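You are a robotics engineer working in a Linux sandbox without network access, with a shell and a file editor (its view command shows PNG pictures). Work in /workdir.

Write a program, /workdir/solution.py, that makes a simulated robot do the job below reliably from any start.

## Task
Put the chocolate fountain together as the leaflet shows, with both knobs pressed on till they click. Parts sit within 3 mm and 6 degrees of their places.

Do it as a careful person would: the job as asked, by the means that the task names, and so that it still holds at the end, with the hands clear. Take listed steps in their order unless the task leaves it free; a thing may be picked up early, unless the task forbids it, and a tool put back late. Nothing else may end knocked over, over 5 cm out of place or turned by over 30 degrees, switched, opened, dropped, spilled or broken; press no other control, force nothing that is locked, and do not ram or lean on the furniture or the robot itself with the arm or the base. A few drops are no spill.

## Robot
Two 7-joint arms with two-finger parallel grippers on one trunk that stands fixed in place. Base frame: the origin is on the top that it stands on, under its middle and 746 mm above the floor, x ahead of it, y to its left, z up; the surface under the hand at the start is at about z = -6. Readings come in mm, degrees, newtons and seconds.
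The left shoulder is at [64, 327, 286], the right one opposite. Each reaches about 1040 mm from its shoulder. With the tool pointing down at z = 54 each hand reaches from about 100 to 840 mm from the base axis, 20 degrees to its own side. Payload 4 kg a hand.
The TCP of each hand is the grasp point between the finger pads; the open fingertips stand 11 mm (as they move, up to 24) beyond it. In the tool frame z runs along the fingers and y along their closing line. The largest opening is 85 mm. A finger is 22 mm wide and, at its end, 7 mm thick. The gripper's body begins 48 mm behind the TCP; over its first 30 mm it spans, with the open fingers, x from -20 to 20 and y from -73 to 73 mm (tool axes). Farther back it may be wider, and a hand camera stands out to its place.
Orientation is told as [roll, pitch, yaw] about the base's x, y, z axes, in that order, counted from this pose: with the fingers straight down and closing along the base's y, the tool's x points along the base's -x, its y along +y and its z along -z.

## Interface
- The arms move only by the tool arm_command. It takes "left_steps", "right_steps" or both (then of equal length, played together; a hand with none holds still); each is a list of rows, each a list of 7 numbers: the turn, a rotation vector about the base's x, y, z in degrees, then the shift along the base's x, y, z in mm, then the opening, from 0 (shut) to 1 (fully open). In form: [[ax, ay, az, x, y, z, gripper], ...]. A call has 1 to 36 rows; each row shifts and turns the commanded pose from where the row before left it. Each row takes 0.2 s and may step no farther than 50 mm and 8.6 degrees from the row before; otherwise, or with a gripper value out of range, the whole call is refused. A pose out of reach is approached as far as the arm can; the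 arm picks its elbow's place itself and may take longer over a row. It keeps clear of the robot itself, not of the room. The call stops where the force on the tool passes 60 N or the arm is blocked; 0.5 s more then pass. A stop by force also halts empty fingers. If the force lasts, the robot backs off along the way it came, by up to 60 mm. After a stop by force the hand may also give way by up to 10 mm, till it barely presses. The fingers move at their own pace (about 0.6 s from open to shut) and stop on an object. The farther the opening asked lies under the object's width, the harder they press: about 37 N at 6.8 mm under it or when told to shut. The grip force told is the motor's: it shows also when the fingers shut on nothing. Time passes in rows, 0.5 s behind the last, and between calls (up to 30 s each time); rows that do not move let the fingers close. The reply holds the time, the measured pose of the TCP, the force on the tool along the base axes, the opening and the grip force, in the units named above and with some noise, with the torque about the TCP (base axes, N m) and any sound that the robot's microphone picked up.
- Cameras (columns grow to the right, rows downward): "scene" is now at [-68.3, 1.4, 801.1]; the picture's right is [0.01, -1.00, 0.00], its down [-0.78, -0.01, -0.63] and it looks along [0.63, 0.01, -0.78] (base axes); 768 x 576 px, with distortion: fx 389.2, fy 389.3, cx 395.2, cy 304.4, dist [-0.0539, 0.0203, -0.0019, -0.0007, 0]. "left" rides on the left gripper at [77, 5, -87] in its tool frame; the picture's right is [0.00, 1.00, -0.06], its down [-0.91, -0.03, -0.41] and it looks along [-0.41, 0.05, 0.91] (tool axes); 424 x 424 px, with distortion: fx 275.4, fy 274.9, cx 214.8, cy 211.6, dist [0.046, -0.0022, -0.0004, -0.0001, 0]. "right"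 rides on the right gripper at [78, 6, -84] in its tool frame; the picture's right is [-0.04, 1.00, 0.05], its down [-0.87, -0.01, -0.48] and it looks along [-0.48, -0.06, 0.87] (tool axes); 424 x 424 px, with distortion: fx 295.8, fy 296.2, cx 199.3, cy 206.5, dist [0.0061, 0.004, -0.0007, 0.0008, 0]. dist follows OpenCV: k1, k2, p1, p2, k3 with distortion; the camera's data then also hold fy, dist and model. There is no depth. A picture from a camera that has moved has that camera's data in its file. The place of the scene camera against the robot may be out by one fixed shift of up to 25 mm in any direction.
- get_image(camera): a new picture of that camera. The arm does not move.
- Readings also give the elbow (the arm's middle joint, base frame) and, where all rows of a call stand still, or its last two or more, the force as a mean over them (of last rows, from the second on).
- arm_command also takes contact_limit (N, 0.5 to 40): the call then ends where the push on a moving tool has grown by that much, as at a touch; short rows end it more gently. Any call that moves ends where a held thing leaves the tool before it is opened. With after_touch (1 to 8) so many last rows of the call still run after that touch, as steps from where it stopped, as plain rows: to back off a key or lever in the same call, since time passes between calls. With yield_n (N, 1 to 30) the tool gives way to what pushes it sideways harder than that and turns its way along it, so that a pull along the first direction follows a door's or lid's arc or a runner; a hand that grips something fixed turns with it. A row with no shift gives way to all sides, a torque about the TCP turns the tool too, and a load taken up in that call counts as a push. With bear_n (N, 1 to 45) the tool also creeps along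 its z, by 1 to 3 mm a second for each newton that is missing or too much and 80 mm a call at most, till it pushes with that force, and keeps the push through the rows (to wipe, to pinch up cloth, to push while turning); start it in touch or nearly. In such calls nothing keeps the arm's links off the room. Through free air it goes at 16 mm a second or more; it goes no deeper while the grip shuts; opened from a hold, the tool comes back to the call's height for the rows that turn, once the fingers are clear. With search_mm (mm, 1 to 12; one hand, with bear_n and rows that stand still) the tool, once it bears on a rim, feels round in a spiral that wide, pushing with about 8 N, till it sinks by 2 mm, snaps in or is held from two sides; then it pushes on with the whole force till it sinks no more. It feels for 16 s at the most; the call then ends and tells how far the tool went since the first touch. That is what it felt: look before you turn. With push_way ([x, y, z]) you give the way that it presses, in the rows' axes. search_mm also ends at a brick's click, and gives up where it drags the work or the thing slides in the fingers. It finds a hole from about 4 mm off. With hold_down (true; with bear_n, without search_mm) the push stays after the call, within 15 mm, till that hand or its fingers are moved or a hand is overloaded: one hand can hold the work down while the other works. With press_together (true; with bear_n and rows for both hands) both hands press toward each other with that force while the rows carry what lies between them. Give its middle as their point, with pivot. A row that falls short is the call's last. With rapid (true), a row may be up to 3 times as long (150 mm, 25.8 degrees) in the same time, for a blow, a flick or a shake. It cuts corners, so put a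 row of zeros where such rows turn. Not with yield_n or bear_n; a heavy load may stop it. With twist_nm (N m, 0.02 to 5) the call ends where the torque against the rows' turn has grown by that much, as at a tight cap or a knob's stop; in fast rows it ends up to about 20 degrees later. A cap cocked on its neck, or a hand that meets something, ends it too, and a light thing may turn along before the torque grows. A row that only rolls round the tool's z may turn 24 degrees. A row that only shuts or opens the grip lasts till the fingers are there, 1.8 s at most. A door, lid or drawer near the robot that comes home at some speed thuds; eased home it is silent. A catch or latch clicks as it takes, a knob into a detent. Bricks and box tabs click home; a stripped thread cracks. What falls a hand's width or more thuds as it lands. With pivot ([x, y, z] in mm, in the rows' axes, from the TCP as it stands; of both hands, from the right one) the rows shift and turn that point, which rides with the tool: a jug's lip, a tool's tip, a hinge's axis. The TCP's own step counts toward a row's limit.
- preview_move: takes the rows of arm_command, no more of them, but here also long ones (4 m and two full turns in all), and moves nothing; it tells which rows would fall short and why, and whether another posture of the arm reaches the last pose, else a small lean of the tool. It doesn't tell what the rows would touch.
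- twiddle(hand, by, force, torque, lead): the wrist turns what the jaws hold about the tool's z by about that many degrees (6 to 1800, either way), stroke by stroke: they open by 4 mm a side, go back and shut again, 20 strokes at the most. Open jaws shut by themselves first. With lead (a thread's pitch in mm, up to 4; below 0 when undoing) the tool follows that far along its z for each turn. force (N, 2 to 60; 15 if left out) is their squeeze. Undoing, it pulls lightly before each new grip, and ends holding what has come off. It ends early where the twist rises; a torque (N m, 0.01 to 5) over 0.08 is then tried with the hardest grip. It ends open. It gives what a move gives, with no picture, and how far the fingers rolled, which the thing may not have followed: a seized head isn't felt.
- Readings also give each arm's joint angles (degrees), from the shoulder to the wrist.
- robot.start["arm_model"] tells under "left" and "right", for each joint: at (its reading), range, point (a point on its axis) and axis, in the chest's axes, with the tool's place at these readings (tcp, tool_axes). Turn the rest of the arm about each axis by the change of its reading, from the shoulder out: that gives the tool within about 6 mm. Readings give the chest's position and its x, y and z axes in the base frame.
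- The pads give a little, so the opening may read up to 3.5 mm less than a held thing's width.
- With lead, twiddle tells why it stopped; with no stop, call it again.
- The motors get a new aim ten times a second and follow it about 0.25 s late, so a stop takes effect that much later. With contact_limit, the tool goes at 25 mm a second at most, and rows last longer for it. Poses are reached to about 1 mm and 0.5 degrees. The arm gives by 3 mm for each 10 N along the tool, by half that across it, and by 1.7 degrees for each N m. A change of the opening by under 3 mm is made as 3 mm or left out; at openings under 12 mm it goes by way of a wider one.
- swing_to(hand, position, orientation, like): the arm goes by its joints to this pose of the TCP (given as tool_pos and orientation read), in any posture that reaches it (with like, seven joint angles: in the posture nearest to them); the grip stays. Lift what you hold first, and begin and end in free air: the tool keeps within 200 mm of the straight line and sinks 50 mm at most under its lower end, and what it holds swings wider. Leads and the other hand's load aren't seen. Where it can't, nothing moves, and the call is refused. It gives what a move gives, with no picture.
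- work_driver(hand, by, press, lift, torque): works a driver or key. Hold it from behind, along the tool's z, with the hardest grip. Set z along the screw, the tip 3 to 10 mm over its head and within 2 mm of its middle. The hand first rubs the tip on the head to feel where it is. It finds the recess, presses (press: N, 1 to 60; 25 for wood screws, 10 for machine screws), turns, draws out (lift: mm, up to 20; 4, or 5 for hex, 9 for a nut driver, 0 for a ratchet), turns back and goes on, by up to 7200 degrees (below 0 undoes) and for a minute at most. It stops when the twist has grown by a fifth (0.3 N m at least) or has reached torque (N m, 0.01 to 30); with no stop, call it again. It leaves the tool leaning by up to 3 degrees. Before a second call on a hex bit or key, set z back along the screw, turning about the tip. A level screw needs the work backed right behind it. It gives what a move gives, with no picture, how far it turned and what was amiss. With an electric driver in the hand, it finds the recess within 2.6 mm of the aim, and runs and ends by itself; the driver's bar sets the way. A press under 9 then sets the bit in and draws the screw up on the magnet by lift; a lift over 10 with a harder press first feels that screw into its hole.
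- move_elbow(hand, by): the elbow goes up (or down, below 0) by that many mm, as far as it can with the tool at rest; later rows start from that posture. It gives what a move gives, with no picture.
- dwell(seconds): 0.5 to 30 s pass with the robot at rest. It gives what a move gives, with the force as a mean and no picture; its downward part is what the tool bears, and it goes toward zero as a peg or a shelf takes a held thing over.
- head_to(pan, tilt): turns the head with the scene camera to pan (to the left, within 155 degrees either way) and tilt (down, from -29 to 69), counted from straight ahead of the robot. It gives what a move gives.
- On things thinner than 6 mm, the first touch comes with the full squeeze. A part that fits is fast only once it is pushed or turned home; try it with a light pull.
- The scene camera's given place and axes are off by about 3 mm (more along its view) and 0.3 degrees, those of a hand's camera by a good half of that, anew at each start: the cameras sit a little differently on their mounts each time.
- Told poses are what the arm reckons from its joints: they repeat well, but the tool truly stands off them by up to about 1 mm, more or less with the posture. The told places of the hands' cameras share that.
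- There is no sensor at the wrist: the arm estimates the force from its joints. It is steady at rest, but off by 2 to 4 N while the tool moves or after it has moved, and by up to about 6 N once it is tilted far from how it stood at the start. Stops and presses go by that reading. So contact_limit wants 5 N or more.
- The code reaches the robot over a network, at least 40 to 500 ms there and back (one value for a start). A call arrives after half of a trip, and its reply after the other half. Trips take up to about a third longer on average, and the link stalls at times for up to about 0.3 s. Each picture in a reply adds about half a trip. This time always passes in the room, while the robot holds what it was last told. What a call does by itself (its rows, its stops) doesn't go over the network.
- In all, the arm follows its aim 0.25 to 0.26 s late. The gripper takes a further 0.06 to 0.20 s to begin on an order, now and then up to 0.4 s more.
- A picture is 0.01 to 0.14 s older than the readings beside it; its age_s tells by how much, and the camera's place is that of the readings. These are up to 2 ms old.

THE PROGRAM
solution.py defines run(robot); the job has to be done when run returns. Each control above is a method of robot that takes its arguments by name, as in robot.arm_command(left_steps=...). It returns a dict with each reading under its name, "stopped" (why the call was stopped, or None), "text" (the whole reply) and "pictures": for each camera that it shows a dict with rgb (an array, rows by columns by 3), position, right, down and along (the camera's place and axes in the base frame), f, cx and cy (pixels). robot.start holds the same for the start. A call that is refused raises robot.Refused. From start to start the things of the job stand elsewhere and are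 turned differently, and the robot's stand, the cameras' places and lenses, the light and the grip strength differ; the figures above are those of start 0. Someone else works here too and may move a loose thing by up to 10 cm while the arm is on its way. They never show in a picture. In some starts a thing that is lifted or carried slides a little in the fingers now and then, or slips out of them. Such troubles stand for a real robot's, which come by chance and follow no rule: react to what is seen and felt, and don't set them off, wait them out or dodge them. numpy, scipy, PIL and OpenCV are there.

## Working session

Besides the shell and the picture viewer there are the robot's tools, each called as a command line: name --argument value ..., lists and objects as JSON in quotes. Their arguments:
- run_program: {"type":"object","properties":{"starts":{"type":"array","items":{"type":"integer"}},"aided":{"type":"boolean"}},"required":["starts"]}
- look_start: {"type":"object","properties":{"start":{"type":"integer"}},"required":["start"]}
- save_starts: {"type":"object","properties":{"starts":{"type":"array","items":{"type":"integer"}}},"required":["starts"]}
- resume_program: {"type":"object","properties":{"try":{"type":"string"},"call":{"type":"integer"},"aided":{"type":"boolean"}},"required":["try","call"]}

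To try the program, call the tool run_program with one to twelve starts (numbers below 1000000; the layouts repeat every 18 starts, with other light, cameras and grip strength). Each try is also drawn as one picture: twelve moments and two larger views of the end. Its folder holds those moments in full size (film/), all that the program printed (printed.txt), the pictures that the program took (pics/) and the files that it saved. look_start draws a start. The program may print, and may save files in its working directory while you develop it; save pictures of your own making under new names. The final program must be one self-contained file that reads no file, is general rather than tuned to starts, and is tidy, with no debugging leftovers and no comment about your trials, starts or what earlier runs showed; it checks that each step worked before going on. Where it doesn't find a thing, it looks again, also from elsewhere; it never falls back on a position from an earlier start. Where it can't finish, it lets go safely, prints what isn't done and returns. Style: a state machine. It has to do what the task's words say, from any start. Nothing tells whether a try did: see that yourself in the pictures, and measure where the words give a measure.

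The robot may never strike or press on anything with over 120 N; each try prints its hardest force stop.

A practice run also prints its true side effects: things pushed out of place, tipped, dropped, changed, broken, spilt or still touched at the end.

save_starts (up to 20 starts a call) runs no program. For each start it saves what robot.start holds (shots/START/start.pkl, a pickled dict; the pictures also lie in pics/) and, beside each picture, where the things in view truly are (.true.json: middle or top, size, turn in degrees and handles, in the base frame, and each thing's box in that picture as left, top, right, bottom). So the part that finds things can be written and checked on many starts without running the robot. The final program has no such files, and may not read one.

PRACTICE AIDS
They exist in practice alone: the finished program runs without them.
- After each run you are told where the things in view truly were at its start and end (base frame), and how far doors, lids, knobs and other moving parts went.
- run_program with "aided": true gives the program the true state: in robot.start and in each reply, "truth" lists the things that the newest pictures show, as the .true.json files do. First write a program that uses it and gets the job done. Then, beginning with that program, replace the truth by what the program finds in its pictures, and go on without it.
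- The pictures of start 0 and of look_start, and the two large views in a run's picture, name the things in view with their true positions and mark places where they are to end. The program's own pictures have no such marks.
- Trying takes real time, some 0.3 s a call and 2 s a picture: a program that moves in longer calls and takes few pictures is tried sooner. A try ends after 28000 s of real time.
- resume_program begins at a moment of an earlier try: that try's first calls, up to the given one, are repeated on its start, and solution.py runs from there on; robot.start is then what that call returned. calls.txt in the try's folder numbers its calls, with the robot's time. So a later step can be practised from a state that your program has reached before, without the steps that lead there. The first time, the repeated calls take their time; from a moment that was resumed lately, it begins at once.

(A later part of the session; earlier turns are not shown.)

```bash
cd /workdir; cat src/e_zbench.py
```

```text
class Part(Body):
    """A loose part; its pose is None while it is not known."""

    def __init__(self, kind, shape):
        super().__init__(shape, None)
        self.kind, self.seated = kind, False


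def refit(views, body, others, shift=4.0, tilt=8.0, reaches=(4.5, 3, 3, 1.5, 1.5), axes=np.eye(3)):
    """The body moved onto the pictures' edges, by about the given shift and tilt at most.

    Bright things look a little too large, so their size in a picture is not trusted for their distance.
    """
    def moved(x):
        R = turn(axes @ x[3:6]) @ turn(body.pose.axis * x[6])
        return [Body(body.shape, body.pose.turned(R, body.middle).moved(axes @ x[:3]))]

    def nearer(view, x):
        return view.camera.moved(x[7] * (body.middle - view.camera.p))

    spread = np.r_[np.ones(3) * shift, np.ones(3) * tilt, 60 if isinstance(body.shape, Auger) else 1e-3, 0.025]
    return moved(fit(views, moved, spread, others, reaches, nearer))[0]


def right_way_round(views, knob, others):
    """The knob, turned end for end if that agrees better with where the pictures show its hole."""
    votes = 0.0
    for view, (z, sense) in itertools.product(views, ((knob.shape.height, 1), (0, -1))):
        middle, rim = (knob.pose(circle((0, 0, z), radius)[::4]) for radius in (1.5, 7.5))
        sight = view.camera.p - middle[0]
        facing = sense * unit(sight) @ knob.pose.axis
        if facing > 0.3 and view.shows(rim, others).all():
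            hole = view.brightness(middle).min() < view.brightness(rim).min() - 0.3
            votes += sense * (2 if hole else -1) * facing / norm(sight)
    return Body(knob.shape, knob.pose.turned(turn(180 * knob.pose.R[:, 0]), knob.middle)) if votes > 0 else knob


def along_coil(views, auger, others):
    """The auger screwed along its coil, which looks the same everywhere and either way round, till its ends match."""
    ends = [(0, np.eye(3)), (auger.shape.height, turn([180, 0, 0]))]
    moves = [Pose(UP * z, turn(UP * 360 * z / auger.shape.pitch) @ flip)
             for end, flip in ends for z in end + np.arange(-32, 33, 4)]
    best = max((Body(auger.shape, auger.pose @ move) for move in moves), key=lambda body: support(views, body, others))
    return refit(views, best, others)


def sits(body, seat):
    """Whether a body is in its place on a seat."""
    offset = body.middle - seat.pose(body.shape.middle)
    return norm(offset[:2]) < 3 and abs(offset[2]) < 2.5 and angle_between(body.pose.axis, UP) < 5


def nearby(views, body, reach):
    """The body moved sideways, within some reach, to where it best matches the pictures."""
    shifts = grid((-reach, reach + 1), (-reach, reach + 1), 1)
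    scores = sweep(views, body.shape, [body.pose.R], body.middle + shifts)[0] - norm(shifts) / 400
    return Body(body.shape, body.pose.moved(shifts[scores.argmax()]))


class Bench:
    """What is known of the work place: the fountain's base, the leaflet, the loose parts and the cameras' mounts."""

    def __init__(self):
        self.mounts = {name: Pose() for name in ("scene", "left", "right")}
        self.board_tints = {}
        self.fountain, self.board, self.scale = None, None, 1.0
        self.leaflet, self.parts = [], []

    def at(self, points):
        return self.fountain(np.asarray(points, float) * self.scale)

    def on_board(self, points):
        return self.board(np.asarray(points, float) * self.scale)

    def base(self):
        return [*fountain_bodies(self.fountain, self.scale)[:-1], Body(Block(*PANEL, self.scale), self.fountain)]

    def ground(self):
        table = Block((-900, -1100, -90), (600, 1100, BOARD[0][2]), self.scale)
        return [Body(table, self.board), Body(Block(*BOARD, self.scale), self.board)]

    def things(self, without=None):
        """All that stands on the table and the board."""
        return self.base() + self.leaflet + [part for part in self.parts if part.pose and part is not without]

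    def loose(self):
        return [part for part in self.parts if part.pose and not part.seated]

    def lost(self):
        return [part for part in self.parts if not part.pose]

    def tower(self):
        return [part for part in self.parts if part.seated]

    def floor(self, points):
        """Height of the table, the board, the panel or the bowl under each point."""
        height = np.full(len(points), float(BOARD[0][2]))
        for pose, (low, high) in ((self.board, BOARD), (self.fountain, PANEL)):
            local = pose.local(points) / self.scale
            height[np.all((local[:, :2] > low[:2]) & (local[:, :2] < high[:2]), axis=1)] = high[2]
        radius, (rim, bottom) = norm(local[:, :2]), BOWL[6:8]
        height = np.where(radius < rim[0], np.interp(radius, *zip(bottom, rim)), height)
        return self.fountain.p[2] + height * self.scale

    def calibrate(self, views, reaches):
        """Fits the base's pose and scale together with the errors of the cameras' told poses."""
        names = list(self.mounts)

        def bodies(x):
            pose, scale = Pose(self.fountain.p + x[:3], turn(UP * x[3]) @ self.fountain.R), self.scale + x[4]
            return [*fountain_bodies(pose, scale), Body(Block(*PANEL, scale), pose), Body(Block(*BOARD, scale), pose)]

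        def mount(name, x):
            error = x[5:].reshape(-1, 6)[names.index(name)]
            return Pose(error[:3], turn(error[3:]))

        spread = [8, 8, 6, 3, 0.03] + [15] * 3 + [0.3] * 3 + [1.7, 1.7, 2.5, 0.2, 0.2, 0.2] * 2
        start = np.concatenate([np.zeros(5)] + [np.r_[pose.p, rotvec_of(pose.R)] for pose in self.mounts.values()])
        x = fit(views, bodies, spread, self.things()[len(self.base()):], reaches,
                lambda view, x: view.told @ mount(view.name, x), start)
        self.fountain = self.board = bodies(x)[0].pose
        self.scale += x[4]
        self.mounts.update({name: mount(name, x) for name in names})

    def register(self, view, seat, hiders, spread):
        """Shifts a view's camera so that the fountain round a seat lies on the picture's edges."""
        fixed = [*fountain_bodies(self.fountain, self.scale), *self.tower()]
        near = [body for body in fixed if norm((body.middle - seat)[:2]) < 80]
        far = [body for body in fixed if body not in near and not isinstance(body.shape, Wire)]
        camera = view.camera
        view.shift = view.shift + fit([view], lambda _: near, spread, [*hiders, *far, self.base()[-1]],
                                      (4.5, 3, 2.25, 1.5), lambda _, x: camera.moved(x))

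    def follow_base(self, views, hiders):
        """Tells whether the views show the base to have been moved; if so it is placed anew, with the tower."""
        def bodies(pose):
            return [*fountain_bodies(pose, self.scale), Body(Block(*PANEL, self.scale), pose)]

        def fitted(start):
            def pose(x):
                return Pose(start.p + [x[0], x[1], 0], turn(UP * x[2]) @ start.R)
            return pose(fit(views, lambda x: bodies(pose(x)), (5, 5, 2), hiders, (7.5, 4.5, 3, 2.25, 1.5)))

        hiders = [*hiders, *self.leaflet, *self.tower()]
        poses = [self.fountain, fitted(self.fountain)]
        (before, sight), (after, _) = (support(views, bodies(pose)[0], hiders) for pose in poses)
        log("base", before, after, sight, poses[1].p - poses[0].p, quiet=True)
        if max(before, after) < 0.2 and sight > 0.5:
            yaw = round(bearing(self.fountain.R[:, 0]))
            found = find_fountain(views, self.fountain.p + grid((-120, 121), (-120, 121), 3),
                                  range(yaw - 46, yaw + 47, 2), [self.scale])
            poses.append(fitted(found[0]) if found else self.fountain)
            after = support(views, bodies(poses[-1])[0], hiders)[0]
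        corners = [(0, 0, 0), *DISCS]
        if after < max(0.3, before + 0.1) or sight < 0.5 or norm(poses[-1](corners) - self.fountain(corners)).max() < 4.5:
            return False
        for part in self.tower():
            part.pose = poses[-1] @ self.fountain.inverse() @ part.pose
        self.fountain = poses[-1]
        return True

    def learn_tints(self, views):
        board = self.on_board(grid((-120, 160), (-400, 420), 20))
        for name in self.mounts:
            samples = [view.tints(board, self.things()) for view in views if view.name == name]
            self.board_tints[name] = np.median(np.concatenate(samples), axis=0)

    def upright_poses(self, shape, places):
        """Ways and middles for a part that stands, or leans over an edge of the board."""
        standing = np.c_[places[:, :2], self.floor(places)] + shape.middle
        poses = [(shape.SPINS, standing)]
        local = self.board.local(places)[:, :2]
        low, high = (np.array(corner[:2]) * self.scale for corner in BOARD)
        for axis, sense in itertools.product((0, 1), (1, -1)):
            beyond = sense * (local[:, axis] - (high if sense > 0 else low)[axis])
            along = (local[:, 1 - axis] > low[1 - axis]) & (local[:, 1 - axis] < high[1 - axis])
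            band = along & (beyond > -2) & (beyond < 0.8 * shape.radius)
            if band.any() and shape.height < 2 * shape.radius:
                slope = min(-BOARD[0][2] * self.scale / (1.45 * shape.radius), 0.7)
                axes = turn_onto(UP, UP + sense * slope * self.board.R[:, axis])
                feet = np.c_[places[band, :2], self.board.p[2] - slope * beyond[band]]
                poses.append(([axes], feet + axes @ shape.middle))
        return poses

    def resting(self, shape, places, tilts, step):
        """Ways and middles for a part that rests on the floor at some tilts, all round in steps."""
        ways = [turn(UP * yaw) @ turn([0, tilt, 0]) for tilt in tilts for yaw in range(0, 360, step)]
        skin = shape.filled.skin(14) - shape.middle
        middles = np.repeat(places[None], len(ways), axis=0)
        for axes, row in zip(ways, middles):
            points = (row[:, None] + skin @ axes.T).reshape(-1, 3)
            row[:, 2] += (self.floor(points) - points[:, 2]).reshape(len(row), len(skin)).max(axis=1)
        return ways, middles

    def fallen_poses(self, shape, places):
        """Ways and middles for a part that lies on its side or upside down."""
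        if isinstance(shape, Auger):
            return [self.resting(shape, places, [90], 6)]
        return [self.resting(shape, places, [tilt], step) for tilt, step in [(180, 360), (90, 15)][:1 + shape.can_lie]]

    def propped_poses(self, shape, places):
        """Ways and middles for a part that rests aslant."""
        step, tilts = (10, (60, 70, 80)) if isinstance(shape, Auger) else (24, (15, 32, 50, 72))
        return [self.resting(shape, places, [tilt, 180 - tilt], step) for tilt in tilts]

    def measure(self, views, body, others, **spread):
        """Refits a part at rest; one that comes out nearly upright on the floor is set exactly so."""
        body = refit(views, body, others, **spread)
        if isinstance(body.shape, Knob):
            body = right_way_round(views, body, others)
        if isinstance(body.shape, Auger) and body.pose.axis[2] < 0.9 and len(views) > 2:
            body = along_coil(views, body, others)
        floor = self.floor(body.middle[None])[0]
        if angle_between(body.pose.axis, UP) < 6 and abs(body.pose.p[2] - floor) < 3:
            level = body.pose.turned(turn_onto(body.pose.axis, UP), body.middle)
            body = refit(views, Body(body.shape, level.moved(UP * (floor - level.p[2]))), others,
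                         (2, 2, 1e-3), 1e-3, (2.25, 1.5))
        return body

    def relocate(self, part, views):
        """Measures a loose part anew where it was; its pose is lost if it does not show there."""
        others = self.things(part)
        bodies = [self.measure(views, start, others, shift=2, tilt=3, reaches=(6, 4.5, 3, 1.5, 1.5))
                  for start in (part, nearby(views, part, 6))]
        marks = [self.mark(part.kind, body, views, others, True) - 0.05 * (body is not bodies[0]) for body in bodies]
        log("look", max(marks), bodies[np.argmax(marks)].middle - part.middle, angle_between(bodies[np.argmax(marks)].pose.axis, part.pose.axis), np.array(marks), quiet=len(views) > 1)
        part.pose = bodies[np.argmax(marks)].pose if max(marks) > least_mark(part.kind, True) else None

    def take_stock(self, views, places, seat=None, kind=None):
        """Forgets the parts that the views show to be gone, and looks for all lost ones: at a seat, then at the places."""
        for part in self.loose():
            if support(views, part, self.things(part))[1] > 1.2:
                self.relocate(part, views)
        for part in [part for part in self.lost() if part.kind == kind][:1]:
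            self.locate_over(part, views, seat)
        marks = {part: least_mark(part.kind) for part in self.lost()}
        for poses, part in itertools.product((self.upright_poses, self.fallen_poses, self.propped_poses), marks):
            if not part.pose:
                marks[part] = self.locate(part, views, places, poses, marks[part])
            elif marks[part] < least_mark(part.kind) + 0.1:
                around = places[norm((places - part.middle)[:, :2]) < 30]
                marks[part] = self.locate(part, views, around, poses, marks[part] + 0.03)

    def locate_over(self, part, views, seat):
        """Looks for a part on its seat or caught above it, and sets its pose if it is there."""
        others, heights = self.things(part), np.arange(0, seat.rise, 1.5)
        scores = sweep(views, part.shape, [np.eye(3)], seat.pose.p + part.shape.middle + heights[:, None] * UP)[0]
        starts = [seat.pose @ Pose(UP * heights[i], spin)
                  for i in [0, *peaks(scores, heights[:, None], 2, 5)] for spin in part.shape.SPINS]
        starts.append(nearby(views, Body(part.shape, seat.pose), 3).pose)
        bodies = [refit(views, Body(part.shape, pose), others, 1.5, 3) for pose in starts]
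        marks = [self.mark(part.kind, body, views, others, True) - 0.08 * (not sits(body, seat)) for body in bodies]
        log("over", part.kind, len(views), np.array(marks), bodies[np.argmax(marks)].pose.p - seat.pose.p, angle_between(bodies[np.argmax(marks)].pose.axis, UP))
        part.pose = bodies[np.argmax(marks)].pose if max(marks) > least_mark(part.kind, True) + 0.04 else None

    def locate(self, part, views, places, poses, best):
        """Looks for a part in some poses at the places; sets its pose if that beats a mark, and gives the best mark."""
        others = [Body(body.shape.filled, body.pose) if isinstance(body, Part) else body for body in self.things(part)]
        if poses != self.upright_poses:
            spots = np.c_[places[:, :2], self.floor(places) + min(part.shape.radius, part.shape.height / 2)]
            votes = [view.shows(spots, others) * (view.striking[view.cells(view.pixels(spots))] - 0.5) for view in views]
            places = places[np.sum(votes, axis=0) > 0]
        rough = []
        for ways, middles in poses(part.shape, places):
            middles = np.broadcast_to(middles, (len(ways), *middles.shape[-2:]))
            middles = middles[:, gaps(as_balls(middles.mean(axis=0))[:, None], others) > 2]
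            for axes, row, scores in zip(ways, middles, sweep(views, part.shape, ways, middles, others)):
                for i in peaks(scores, row, 8, 14):
                    body = centred(part.shape, row[i], axes)
                    rough.append((scores[i] + 0.32 * gleam(part.kind, body, views, others), body))
        tried = []
        for _, body in sorted(rough, key=lambda entry: -entry[0]):
            if len(tried) < 10 and sum(norm(body.middle - middle) < 30 for middle in tried) < 4:
                tried.append(body.middle)
                near = [view for view in views if view.shows(body.middle[None], others)[0]]
                body = self.measure(near, body, others)
                mark = self.mark(part.kind, body, near, others)
                if mark > best and gaps(as_balls(body.pose(part.shape.skin(8))), others + self.ground()) > -4:
                    best, part.pose = mark, body.pose
        log("locate", part.kind, poses.__name__, best, part.pose and part.middle, part.pose and angle_between(part.pose.axis, UP), quiet=True)
        return best

    def locate_held(self, kind, views, body, tool):
        """A part as it now sits between the pads, where it may have slid and tipped; None if it does not show."""
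        others, rough = self.things(), []
        slides = grid((-16, 17), (-16, 17), 2) @ tool.R.T[[0, 2, 1]]
        for tilt in range(-33, 34, 3):
            pose = body.pose.turned(turn(tilt * tool.R[:, 1]), tool([0, 0, 12]))
            middles = pose(body.shape.middle) + slides
            scores = sweep(views, body.shape, [pose.R], middles)[0] - abs(tilt) / 500 - norm(slides) / 400
            rough.append((scores.max(), centred(body.shape, middles[scores.argmax()], pose.R)))
        starts = [body, *(start for _, start in sorted(rough, key=lambda entry: -entry[0])[:4])]
        bodies = [refit(views, start, others, (2, 1, 2), (1, 2.5, 1), (6, 4.5, 3, 3, 1.5, 1.5), tool.R) for start in starts]
        doubts = [0.05 * (found is not bodies[0]) + angle_between(found.pose.axis, body.pose.axis) / 300
                  + norm(found.middle - body.middle) / 200 for found in bodies]
        marks = [self.mark(kind, found, views, others, True) - doubt / len(views) for found, doubt in zip(bodies, doubts)]
        log("held", len(views), np.array(marks), (bodies[np.argmax(marks)].middle - body.middle) @ tool.R, rotvec_of(turn_onto(body.pose.axis, bodies[np.argmax(marks)].pose.axis)) @ tool.R)
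        return bodies[np.argmax(marks)] if max(marks) > least_mark(kind, True) - 0.03 else None

    def locate_held_ring(self, view, ring, tool, width):
        """The ring, squeezed oval, where the picture shows its colour between the pads; None if it does not show."""
        outer, wall = ring.shape.radius, ring.shape.length[0]
        across = (width - wall) / 2
        oval = np.array(circle((0, 0, 0), 1)) * [1.8 * (outer - wall / 2) - 0.8 * across, across, 0]
        way = unit(np.cross(tool.R[:, 1], ring.pose.axis))
        axes = np.array([way, tool.R[:, 1], ring.pose.axis])
        slides = np.arange(-12, 12.5, 0.5)
        points = np.array([ring.middle + slides[:, None, None] * way + oval @ turn([0, tilt, 0]) @ axes
                           for tilt in range(-50, 51, 10)])
        colours = np.maximum(view.rgb[view.cells(view.pixels(points))], 0) + 6
        redness = np.log(colours[..., 0] / colours[..., 1]) - self.board_tints[view.name][0]
        shares = np.mean(redness > TINTS["seal ring"][0][0], axis=2).max(axis=0)
        log("held ring", shares.max(), slides[shares > shares.max() - 0.04].mean())
        if shares.max() < 0.55:
            return None
        return Body(ring.shape, ring.pose.moved(way * slides[shares > shares.max() - 0.04].mean()))

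    def has_colour(self, kind, body, views, others):
        core = Body(getattr(body.shape, "core", body.shape).slim, body.pose)
        skin = body.pose(core.shape.skin(4))
        tints = [tint for view in views for tint in view.tints(skin, [core, *others]) - self.board_tints[view.name]]
        low, high = TINTS.get(kind, STEEL_TINT)
        return bool(tints) and np.all((np.median(tints, axis=0) > low) & (np.median(tints, axis=0) < high))

    def mark(self, kind, body, views, others, expected=False):
        """How well the pictures bear out that a part of this kind is there.

        Shiny parts take on the hand's colour when it is near, so an expected one is known by its edges alone.
        """
        if (kind == "seal ring" or not expected) and not self.has_colour(kind, body, views, others):
            return 0.0
        share, sight = support(views, body, others)
        return (share + 0.22 * gleam(kind, body, views, others)) * sight / (sight + 0.15)
```

```bash
cd /workdir; cat src/f_arm.py src/g_plan.py
```

```text
# -------------------------------------------------------------------- moving

class Setback(Exception):
    """A step did not work out; the job recovers and tries again."""


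class Refusal(Setback):
    """The robot has refused a call."""


TOLD_ZERO = np.diag([-1.0, 1.0, -1.0])
OPEN = 85.0
ROOMS = (28, 16)


def about(axis, degrees):
    """A stack of rotations about the y (1) or z (2) axis."""
    c, s = np.cos(np.radians(degrees)), np.sin(np.radians(degrees))
    i, j = (axis + 1) % 3, (axis + 2) % 3
    R = np.zeros(np.shape(degrees) + (3, 3))
    R[..., axis, axis], R[..., i, i], R[..., j, j], R[..., j, i], R[..., i, j] = 1, c, c, s, -s
    return R


class Link:
    """The connection to the robot, with its latest readings and the sounds heard."""

    def __init__(self, robot):
        self.robot, self.readings, self.sounds = robot, dict(robot.start), []

    def call(self, control, **arguments):
        try:
            reply = getattr(self.robot, control)(**arguments)
        except self.robot.Refused as refusal:
            raise Refusal(f"{control} was refused: {refusal}") from None
        self.readings.update(reply)
        self.sounds += re.findall("snap|click|pop", str(reply.get("heard")))
        return reply


class Arm:
    """One arm: its kinematics, the room it takes up, and its moves."""

    SWIVELS = np.array([0.0, -25, 25, -50, 50, -75, 75])
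    EXITS = [(25, 0), (55, 0), (110, 0), (110, 70), (170, 0), (190, 110), (225, 0), (280, 60), (330, 170), (0, -80), (90, -80)]
    HIGH_PLACES = [(400, 440, 420), (400, 440, 520), (560, 330, 420), (560, 180, 420), (520, 20, 420)]

    def __init__(self, link, name):
        self.link, self.name = link, name
        self.side = 1 if name == "left" else -1
        self.aim, self.opening = self.pose, OPEN
        self.load, self.least_width, self.loss = None, 0.0, None
        self.goal, self.shunned = self.joints, []
        self.read_model(link.readings["arm_model"][name])
        picture = link.readings["pictures"].get(name) or link.call("get_image", camera=name)["pictures"][name]
        self.camera = self.pose.inverse() @ camera_pose(picture)
        self.rest, = self.easy_postures([(400, 440, 390)], [15])
        self.waypoints = list(self.easy_postures(self.HIGH_PLACES, (15, -80, 80)))

    def read_model(self, model):
        """Link lengths and joint senses, from the model turned back to its upright zero posture."""
        frame = Pose(self.link.readings["chest position"], np.array(self.link.readings["chest axes"]).T)
        points, senses = [], []
        for point, axis, angle in zip(model["point"], model["axis"], model["at"]):
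            points.append(frame(point))
            senses.append(np.sign(np.sum(frame.R @ axis)))
            frame = frame @ Pose().turned(turn(-angle * unit(axis)), np.array(point))
        self.senses, self.limits = np.array(senses), np.array(model["range"])
        self.shoulder = np.array([*points[0][:2], points[1][2]])
        self.upper, self.fore = points[3][2] - points[1][2], points[5][2] - points[3][2]
        self.offsets = points[2][1] - points[0][1], points[5][1] - points[2][1]
        self.hand = frame(model["tcp"])[2] - points[5][2]
        self.flange = frame.R @ np.array(model["tool_axes"]).T

    def reading(self, what):
        return np.array(self.link.readings[f"{self.name}_{what}"], float)

    @property
    def pose(self):
        told = Rotation.from_euler("xyz", self.reading("orientation"), degrees=True)
        return Pose(self.reading("tool_pos"), told.as_matrix() @ TOLD_ZERO)

    @property
    def joints(self):
        return self.reading("joint angles")

    @property
    def width(self):
        return float(self.reading("gripper_width"))

    @property
    def resting(self):
        return np.abs(self.joints - self.rest).max() < 8

    @property
    def held(self):
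        return Body(self.load.shape, self.pose @ self.load.pose)

    def forward(self, joints):
        """Elbow, wrist, TCP and tool axes for rows of joint angles."""
        q = (joints * self.senses).T
        upper = about(2, q[0]) @ about(1, q[1])
        rolled = upper @ about(2, q[2])
        fore = rolled @ about(1, q[3])
        axes = fore @ about(2, q[4]) @ about(1, q[5]) @ about(2, q[6]) @ self.flange
        elbow = self.shoulder + upper @ [0, self.offsets[0], self.upper]
        wrist = elbow + fore @ [0, self.offsets[1], self.fore]
        return elbow, wrist, wrist + self.hand * axes[..., 2], axes

    def postures(self, pose):
        """Joint angles for a pose, one row for each elbow swivel and wrist flip, and how awkward each is."""
        target = pose.p - self.hand * pose.axis - self.shoulder
        (a, b), c3, s3 = self.offsets, np.cos(np.radians(self.SWIVELS)), np.sin(np.radians(self.SWIVELS))
        u, v = 2 * self.upper * self.fore, 2 * a * self.fore * s3
        rest = (target @ target - a * a - b * b - 2 * a * b * c3 - self.upper ** 2 - self.fore ** 2) / np.hypot(u, v)
        q4 = np.arctan2(v, u) + np.arccos(np.clip(rest, -1, 1))
        out = self.fore * np.sin(q4)
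        wx, wy, wz = out * c3 - b * s3, a + out * s3 + b * c3, self.upper + self.fore * np.cos(q4)
        level = np.sqrt(np.maximum(target[:2] @ target[:2] - wy ** 2, 0))
        q1 = np.arctan2(target[1], target[0]) - np.arctan2(wy, level)
        q2 = np.arctan2(level, target[2]) - np.arctan2(wx, wz)
        q1, q2, q4 = np.degrees([q1, q2, q4])
        fore = about(2, q1) @ about(1, q2) @ about(2, self.SWIVELS) @ about(1, q4)
        W = fore.transpose(0, 2, 1) @ pose.R @ self.flange.T
        q5, q6, q7 = np.degrees([np.arctan2(W[:, 1, 2], W[:, 0, 2]), np.arccos(np.clip(W[:, 2, 2], -1, 1)),
                                 np.arctan2(W[:, 2, 1], -W[:, 2, 0])])
        rows = np.concatenate([np.stack([q1, q2, self.SWIVELS, q4, q5 + flip, q6 * sense, q7 + flip], axis=1)
                               for flip, sense in ((0, 1), (180, -1))])
        joints = (rows * self.senses + 180) % 360 - 180
        room = np.minimum(joints - self.limits[:, 0], self.limits[:, 1] - joints).min(axis=1)
        cost = (np.abs(joints[:, 2]) / 60 + np.abs(joints[:, 4]) / 200 + np.maximum(25 - room, 0) / 10
                + np.maximum(20 - np.abs(joints[:, 5]), 0) / 10 + np.maximum(np.abs(joints[:, 0]) - 80, 0) / 5
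                + np.maximum(np.abs(joints[:, 3]) - 120, 0) / 5
                + sum(1.5 * (np.abs(joints - posture).max(axis=1) < 30) for posture in self.shunned))
        reached = np.tile((np.abs(rest) < 1) & (level > 0), 2) & (room > 7)
        return joints, np.where(reached, cost, np.inf)

    def link_balls(self, joints):
        elbow, wrist, _, _ = self.forward(joints)
        share = np.linspace(0, 1, 7)[:, None]
        centres = np.concatenate([elbow[:, None] + 0.7 * share * (self.shoulder - elbow)[:, None],
                                  elbow[:, None] + share * (wrist - elbow)[:, None]], axis=1)
        return as_balls(centres, 54.0)

    def balls(self, joints):
        """Arm, hand and load as balls, for rows of joint angles."""
        _, _, tcp, axes = self.forward(joints)
        local = hand_balls(round(self.width))
        if self.load:
            local = np.concatenate([local, as_balls(self.load.pose(self.load.shape.skin(14)))])
        placed = np.repeat(local[None], len(joints), axis=0)
        placed[..., :3] = local[:, :3] @ axes.transpose(0, 2, 1) + tcp[:, None]
        return np.concatenate([placed, self.link_balls(joints)], axis=1)

    def hand_bodies(self, pose):
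        return [Body(block, pose) for block in [Block((-22, -75, -95), (22, 75, -44)), *finger_blocks(self.width, 1.5)]]

    def bodies(self, joints):
        """The arm in a posture, as something in the way of the other arm or of a camera."""
        elbow, wrist, tcp, axes = self.forward(joints)
        pose = Pose(tcp, axes)
        ends = [self.shoulder * [1, 1, 0], self.shoulder, elbow, wrist, pose([0, 0, -120])]
        rods = [Body(Revolved([(0, -40), (54, -40), (54, norm(b - a) + 40), (0, norm(b - a) + 40)]),
                     Pose(a, turn_onto(UP, b - a))) for a, b in zip(ends, ends[1:])]
        return [*rods, Body(Block((30, -48, -165), (105, 48, -75)), pose), *self.hand_bodies(pose)]

    def route(self, goal, obstacles, room):
        """Postures that lead to the goal with some room from the obstacles, by way of raised poses if need be.

        A stop on the way is a posture with the room asked for there, which is less at both ends.
        """
        def free(first, second):
            change = second[0] - first[0]
            joints = np.linspace(first[0], second[0], int(np.abs(change) @ [0.5, 0.5, 0.3, 0.4, 0.2, 0.25, 0.1]) + 3)
            tcp = self.forward(joints)[2]
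            wanted = np.minimum(first[1] + 0.15 * norm(tcp - tcp[0]), second[1] + 0.15 * norm(tcp - tcp[-1]))
            return all(np.all(gaps(self.balls(joints[i::3]), obstacles) >= np.minimum(wanted[i::3], room)) for i in range(3))

        def exits(end):
            _, _, tcp, axes = self.forward(end[0])
            inward = unit((self.shoulder - tcp) * [1, 1, 0])
            yield end
            for rise, back in self.EXITS:
                options, cost = self.postures(Pose(tcp + rise * UP + back * inward, axes))
                change = np.where(np.isfinite(cost), np.abs(options - end[0]).max(axis=1), np.inf)
                if change.min() < 70 and free(end, (options[change.argmin()], room)):
                    yield options[change.argmin()], room

        start = self.joints
        ends = list(zip([start, goal], np.minimum(gaps(self.balls(np.array([start, goal])), obstacles) - 3, room)))
        if free(*ends):
            return [goal]
        outs, ins = (list(exits(end)) for end in ends)
        for first, last in sorted(itertools.product(outs, ins), key=lambda pair: norm(pair[0][0] - start) + norm(pair[1][0] - goal)):
            if free(first, last):
                return [first[0], last[0], goal]
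        for middle in sorted(self.waypoints, key=lambda joints: norm(joints - start) + norm(joints - goal)):
            first = next((stop for stop in outs if free(stop, (middle, room))), None)
            last = first and next((stop for stop in ins if free(stop, (middle, room))), None)
            if last:
                return [first[0], middle, last[0], goal]
        return []

    def easy_postures(self, places, azimuths):
        """Postures with the hand nearly straight down, where it reaches; y and azimuth count toward the arm's side."""
        for (x, y, z), azimuth in itertools.product(places, azimuths):
            options, cost = self.postures(Pose([x, y * self.side, z], tool_axes(azimuth * self.side, 10)))
            if np.isfinite(cost.min()):
                yield options[cost.argmin()]

    def travel(self, goal, obstacles, rooms=ROOMS):
        """Goes clear of the obstacles to a posture; tells whether there was a way."""
        stops = next(filter(None, (self.route(goal, obstacles, room) for room in rooms)), [])
        self.goal = goal
        for start, end in zip([self.joints, *stops], stops):
            if np.abs(end - start).max() > 0.3:
                self.swing(start, end)
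        return bool(stops)

    def swing(self, start, end):
        """Goes by the joints, in pieces short enough for each to be taken straight; by rows where that is refused."""
        _, _, tcp, axes = self.forward(np.linspace(start, end, 9))
        goal, change = Pose(tcp[-1], axes[-1]), np.abs(end - start).max()
        bulge = norm(tcp - np.linspace(tcp[0], tcp[-1], 9)).max()
        if bulge < 90 and tcp[:, 2].min() > min(tcp[0, 2], tcp[-1, 2]) - 20 and change < 150:
            angles = Rotation.from_matrix(goal.R @ TOLD_ZERO).as_euler("xyz", degrees=True)
            try:
                return self.arrive(goal, self.link.call("swing_to", hand=self.name, position=goal.p.tolist(),
                                                        orientation=angles.tolist(), like=end.tolist())["stopped"])
            except Refusal:
                if change < 15:
                    return self.arrive(goal, not self.glide(goal))
        self.swing(start, (start + end) / 2)
        return self.swing((start + end) / 2, end)

    def arrive(self, goal, stopped):
        there = not stopped and norm(self.pose.p - goal.p) < 8
        self.aim = goal if there else self.pose
        self.check_load()
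        if not there:
            raise Setback(f"the {self.name} arm was stopped on its way")

    def rows(self, steps, openings=None, **options):
        """Runs rows of turn and shift, and keeps track of the commanded pose."""
        openings = [self.opening] * len(steps) if openings is None else openings
        rows = [[*map(float, step), float(opening) / OPEN] for step, opening in zip(steps, openings)]
        reply = self.link.call("arm_command", **{f"{self.name}_steps": rows}, **options)
        total, self.opening = np.sum(steps, axis=0), openings[-1]
        if reply["stopped"]:
            total = total * np.clip((self.pose.p - self.aim.p) @ total[3:] / max(total[3:] @ total[3:], 1e-9), 0, 1)
        self.aim = Pose(self.aim.p + total[3:], turn(total[:3]) @ self.aim.R)
        if norm(self.aim.p - self.pose.p) > 20:
            self.aim = self.pose
        self.check_load()
        return reply

    def glide(self, goal, speed=100.0, touch=None):
        """Goes straight to a pose; tells whether it got there without being stopped."""
        step = np.r_[rotvec_of(goal.R @ self.aim.R.T), goal.p - self.aim.p]
        count = int(np.clip(np.ceil(max(norm(step[:3]) / 4, norm(step[3:]) / (0.2 * speed))), 1, 36))
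        return not self.rows([step / count] * count, **({"contact_limit": touch} if touch else {}))["stopped"]

    def hold(self, count, **options):
        """Runs rows that stand still; like every move, this checks that the load is still held."""
        self.rows([np.zeros(6)] * count, **options)

    def set_opening(self, width, count=1):
        widths = np.linspace(self.opening, np.clip(width, 0, OPEN), count + 1)[1:]
        self.rows([np.zeros(6)] * (count + 1), [*widths, widths[-1]])

    def check_load(self):
        if self.load and self.width < self.least_width:
            self.load, self.loss = None, self.pose.p
            raise Setback(f"the part has left the {self.name} hand")


# ------------------------------------------------------------------ planning

# seat: where the part's foot ends, in the fountain's frame; rims: the heights of its foot at which it
# starts to slide over something; top: the highest point under it.
Step = collections.namedtuple("Step", "kind seat rims top")
STEPS = [
    Step("seal ring", (0, 0, 60), (76,), 92),
    Step("auger", (0, 0, 76), (92,), 92),
    Step("tube", (0, 0, 67), (223, 84), 234),
    Step("large tier", (0, 0, 83), (109,), 234),
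    Step("tube", (0, 0, 121), (223, 129), 234),
    Step("medium tier", (0, 0, 137), (163,), 234),
    Step("tube", (0, 0, 175), (223, 183), 234),
    Step("small tier", (0, 0, 191), (217,), 237),
    Step("crown", (0, 0, 229), (237,), 237),
    Step("heat knob", (-29.7, 140, 41), (51,), 51),
    Step("motor knob", (29.7, 140, 41), (51,), 51),
]

# low: how far down the part the pads come; width: the part's width there; tilts: of the tool against its axis;
# inverted: all this counts with the part upside down, and for a tier on the wall of its rim.
Grip = collections.namedtuple("Grip", "low width tilts inverted", defaults=[False])
KNOB_GRIPS = [Grip(7, 26.8, (0, 10, 20, 30, 45)), Grip(4, 26.8, (52, 60, 70)), Grip(3, 26.8, (0, 25, 50, 56), True)]
RIM_GRIP = Grip(3, 4, (0, 25, 40, 52, 62, 68), True)
GRIPS = {
    "seal ring": [Grip(1.2, 46, (0, 10, 20, 30))],
    "auger": [Grip(122, 20.6, (0, 15, 30, 45, 60, 75, 90)), *(Grip(low, 20.6, (60, 75, 90, 100)) for low in (100, 80, 60))],
    "tube": [Grip(38.5, 30.4, (15, 30, 45, 52, 60, 70, 80, 90, 98, 106, 114)), Grip(35, 41, (15, 45, 55), True)],
    "large tier": [Grip(25, 46, (30, 45, 52, 60, 70, 80)), RIM_GRIP],
    "medium tier": [Grip(25, 46, (15, 30, 45, 52, 60, 70, 80)), RIM_GRIP],
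    "small tier": [Grip(25, 46, (0, 15, 30, 45, 60)), RIM_GRIP],
    "crown": [Grip(14, 54, (0, 15, 30, 45, 60, 75)), Grip(13, 40.4, (0, 25, 50, 56), True)],
    "heat knob": KNOB_GRIPS,
    "motor knob": KNOB_GRIPS,
}
STANDOFF = 70.0
HOVER = 14.0
SLACK = 18.0
LIFT = 45.0
SQUEEZE = 10.0
RING_SQUEEZE = 9.0
CARRY_COSTS = 1 / np.array([300, 300, 200, 300, 60, 100, 150])
MAST = Body(Block((-160, -70, 0), (40, 70, 880)), Pose())

# Where a part is to be set down from a rise above it, past rims at some heights over that pose.
Target = collections.namedtuple("Target", "pose rise rims")
Plan = collections.namedtuple("Plan", "cost arm part grip pick")


def inverted_frames(part):
    """The frames in which an overturned part is gripped."""
    if part.pose.axis[2] > -0.2:
        return []
    if "tier" not in part.kind:
        return [Pose(UP * part.shape.height, turn([0, 180, 0]))]
    rim, knee = (np.r_[0, part.shape.a[corners].mean(axis=0)] for corners in ([0, 1], [2, -1]))
    return [Pose(knee, turn_onto(UP, rim - knee) @ turn(UP * side)) for side in (0, 180)]


def grip_poses(part, scale):
    """The tool's poses in a part's frame when it holds the part, each with the part's width and the tool's tilt."""
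    for low, width, tilts, inverted in GRIPS[part.kind]:
        for frame, tilt in itertools.product(inverted_frames(part) if inverted else [Pose()], tilts):
            axes = tool_axes(0, tilt)
            sine, _, rise = axes[:, 2]
            beyond = min(12 * np.sqrt(sine), part.shape.radius - 1.5 - 11 * abs(rise) if tilt > 48 else np.inf)
            tips = np.array([beyond, 0, low * scale + 11 * sine + 26 * max(0.0, rise)])
            yield frame @ Pose(tips - tip_reach(width * scale) * axes[:, 2], axes), width * scale, tilt


def crowding(balls, loose, fixed):
    """A cost for how near the hand's balls come to things; only the fingers may come close to what is fixed."""
    fingers, body = balls[balls[:, 3] < 12], balls[balls[:, 3] >= 12]
    finger_room, body_room = gaps(fingers, loose), gaps(body, loose + fixed)
    if finger_room < 2.5 or body_room < 9 or gaps(fingers, fixed) < 0:
        return np.inf
    return 4 * max(0.0, 1 - finger_room / 16) ** 2 + 4 * max(0.0, 1 - body_room / 28) ** 2


def backward(tool):
    return -STANDOFF * tool.axis


class Passage:
    """A way for the tool to come straight to a part's pose and to leave it again."""

    def __init__(self, arm, pose, path, postures, awkwardness, width, scene):
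        self.arm, self.pose, self.path, self.postures = arm, pose, path, postures
        self.awkwardness, self.width, self.scene = awkwardness, width, scene

    def cost(self):
        width, (loose, fixed) = self.width, self.scene
        if gaps(self.arm.link_balls(self.postures), loose + fixed).min() < 12:
            return np.inf
        first, _, tool, last = self.path
        stations = [(hand_balls(round(width + SLACK)), tool.moved((end.p - tool.p) * share))
                    for end in (first, last) for share in (0, 0.15, 0.35, 0.6, 1)]
        balls = [np.c_[pose(local[:, :3]), local[:, 3]] for local, pose in [(hand_balls(round(width)), tool), *stations]]
        return self.awkwardness + crowding(np.concatenate(balls), loose, fixed)


def passages(arm, pose, grip, before, after, width, scene):
    """The passages within the arm's reach, all round the part's axis."""
    found = []
    for azimuth in range(0, 360, 10):
        turned = pose @ Pose(R=turn(UP * azimuth))
        tool = turned @ grip
        path = [tool.moved(shift) for shift in (before(tool), before(tool) / 2, 0, after(tool))]
        joints, costs = map(np.array, zip(*map(arm.postures, path)))
        costs = costs.max(axis=0) + np.abs(np.diff(joints, axis=0)).max(axis=(0, 2)) / 40 + 3 * tool.R[2, 1] ** 2
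        for rows in np.split(np.arange(len(costs)), 2):
            row = rows[costs[rows].argmin()]
            if costs[row] < 7:
                found.append(Passage(arm, turned, path, joints[:, row], costs[row], width, scene))
    return found


def nearest_passage(arm, options):
    """The best of the passages from the arm's present posture; None if none is clear."""
    best, least = None, np.inf
    for passage in sorted(options, key=lambda option: option.awkwardness):
        effort = np.abs(passage.postures[0] - arm.joints) @ CARRY_COSTS
        if effort + passage.awkwardness < least and effort + passage.cost < least:
            best, least = passage, effort + passage.cost
    return best


def plan_move(arm, part, lift, target, scale, scene):
    """The best way for an arm to take a part so that it can be set down on the target; None if there is none."""
    best = Plan(np.inf, *[None] * 4)
    for grip, width, tilt in grip_poses(part, scale):
        picks = tilt / 30 < best.cost and passages(arm, part.pose, grip, backward, lambda _: lift * UP, width, scene)
        places = picks and passages(arm, target.pose, grip, lambda _: target.rise * UP, backward, width, scene)
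        if not places:
            continue
        lifted, hovering = np.array([p.postures[-1] for p in picks]), np.array([p.postures[0] for p in places])
        effort = (np.abs(lifted[:, None] - hovering) @ CARRY_COSTS + np.abs(lifted - arm.rest)[:, 4:5] / 200
                  + tilt / 30 + max(0.0, -arm.side * part.middle[1]) / 300)
        bounds = effort + np.add.outer([p.awkwardness for p in picks], [p.awkwardness for p in places])
        for i, j in zip(*np.unravel_index(np.argsort(bounds, axis=None), bounds.shape)):
            if bounds[i, j] >= best.cost:
                break
            if effort[i, j] + picks[i].cost + places[j].cost < best.cost:
                best = Plan(effort[i, j] + picks[i].cost + places[j].cost, arm, part, grip, picks[i])
    return best if best.arm else None


def vantages(arm, points, earlier, distances, tilts, hiders, rng):
    """Postures from which the arm's camera shows the points, best first.

    Earlier tells for each former view which points it showed, and from which way.
    """
    need = 0.4 ** sum((seen for seen, _ in earlier), np.zeros(len(points)))
    options = []
    for target in rng.choice(points, 500, p=need / need.sum()):
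        axes = tool_axes(bearing(target - arm.shoulder) + rng.uniform(-110, 110), rng.uniform(*tilts))
        tool = Pose(target - axes @ (arm.camera.p + rng.uniform(*distances) * arm.camera.axis), axes)
        joints, costs = arm.postures(tool)
        if costs.min() < 2.5:
            camera = tool @ arm.camera
            x, y, z = camera.local(points).T
            seen = (np.abs(x) < 0.6 * z) & (y > -0.6 * z) & (y < np.where(np.abs(x) < 0.25 * z, 0.5, 0.1) * z)
            for body in hiders:
                seen[seen] = ~body.hides(points[seen], camera.p)
            worth = need * seen * np.minimum(distances[0] / z, z / distances[0])
            for before, way in earlier:
                worth = worth * np.where(before, 0.15 + 0.85 * norm(np.cross(way, unit(camera.p - points))), 1)
            posture = joints[costs.argmin()]
            options.append((worth.sum() / (1 + np.abs(posture - arm.joints).max() / 600), posture))
    return [posture for worth, posture in sorted(options, key=lambda option: -option[0]) if worth > 0]
```

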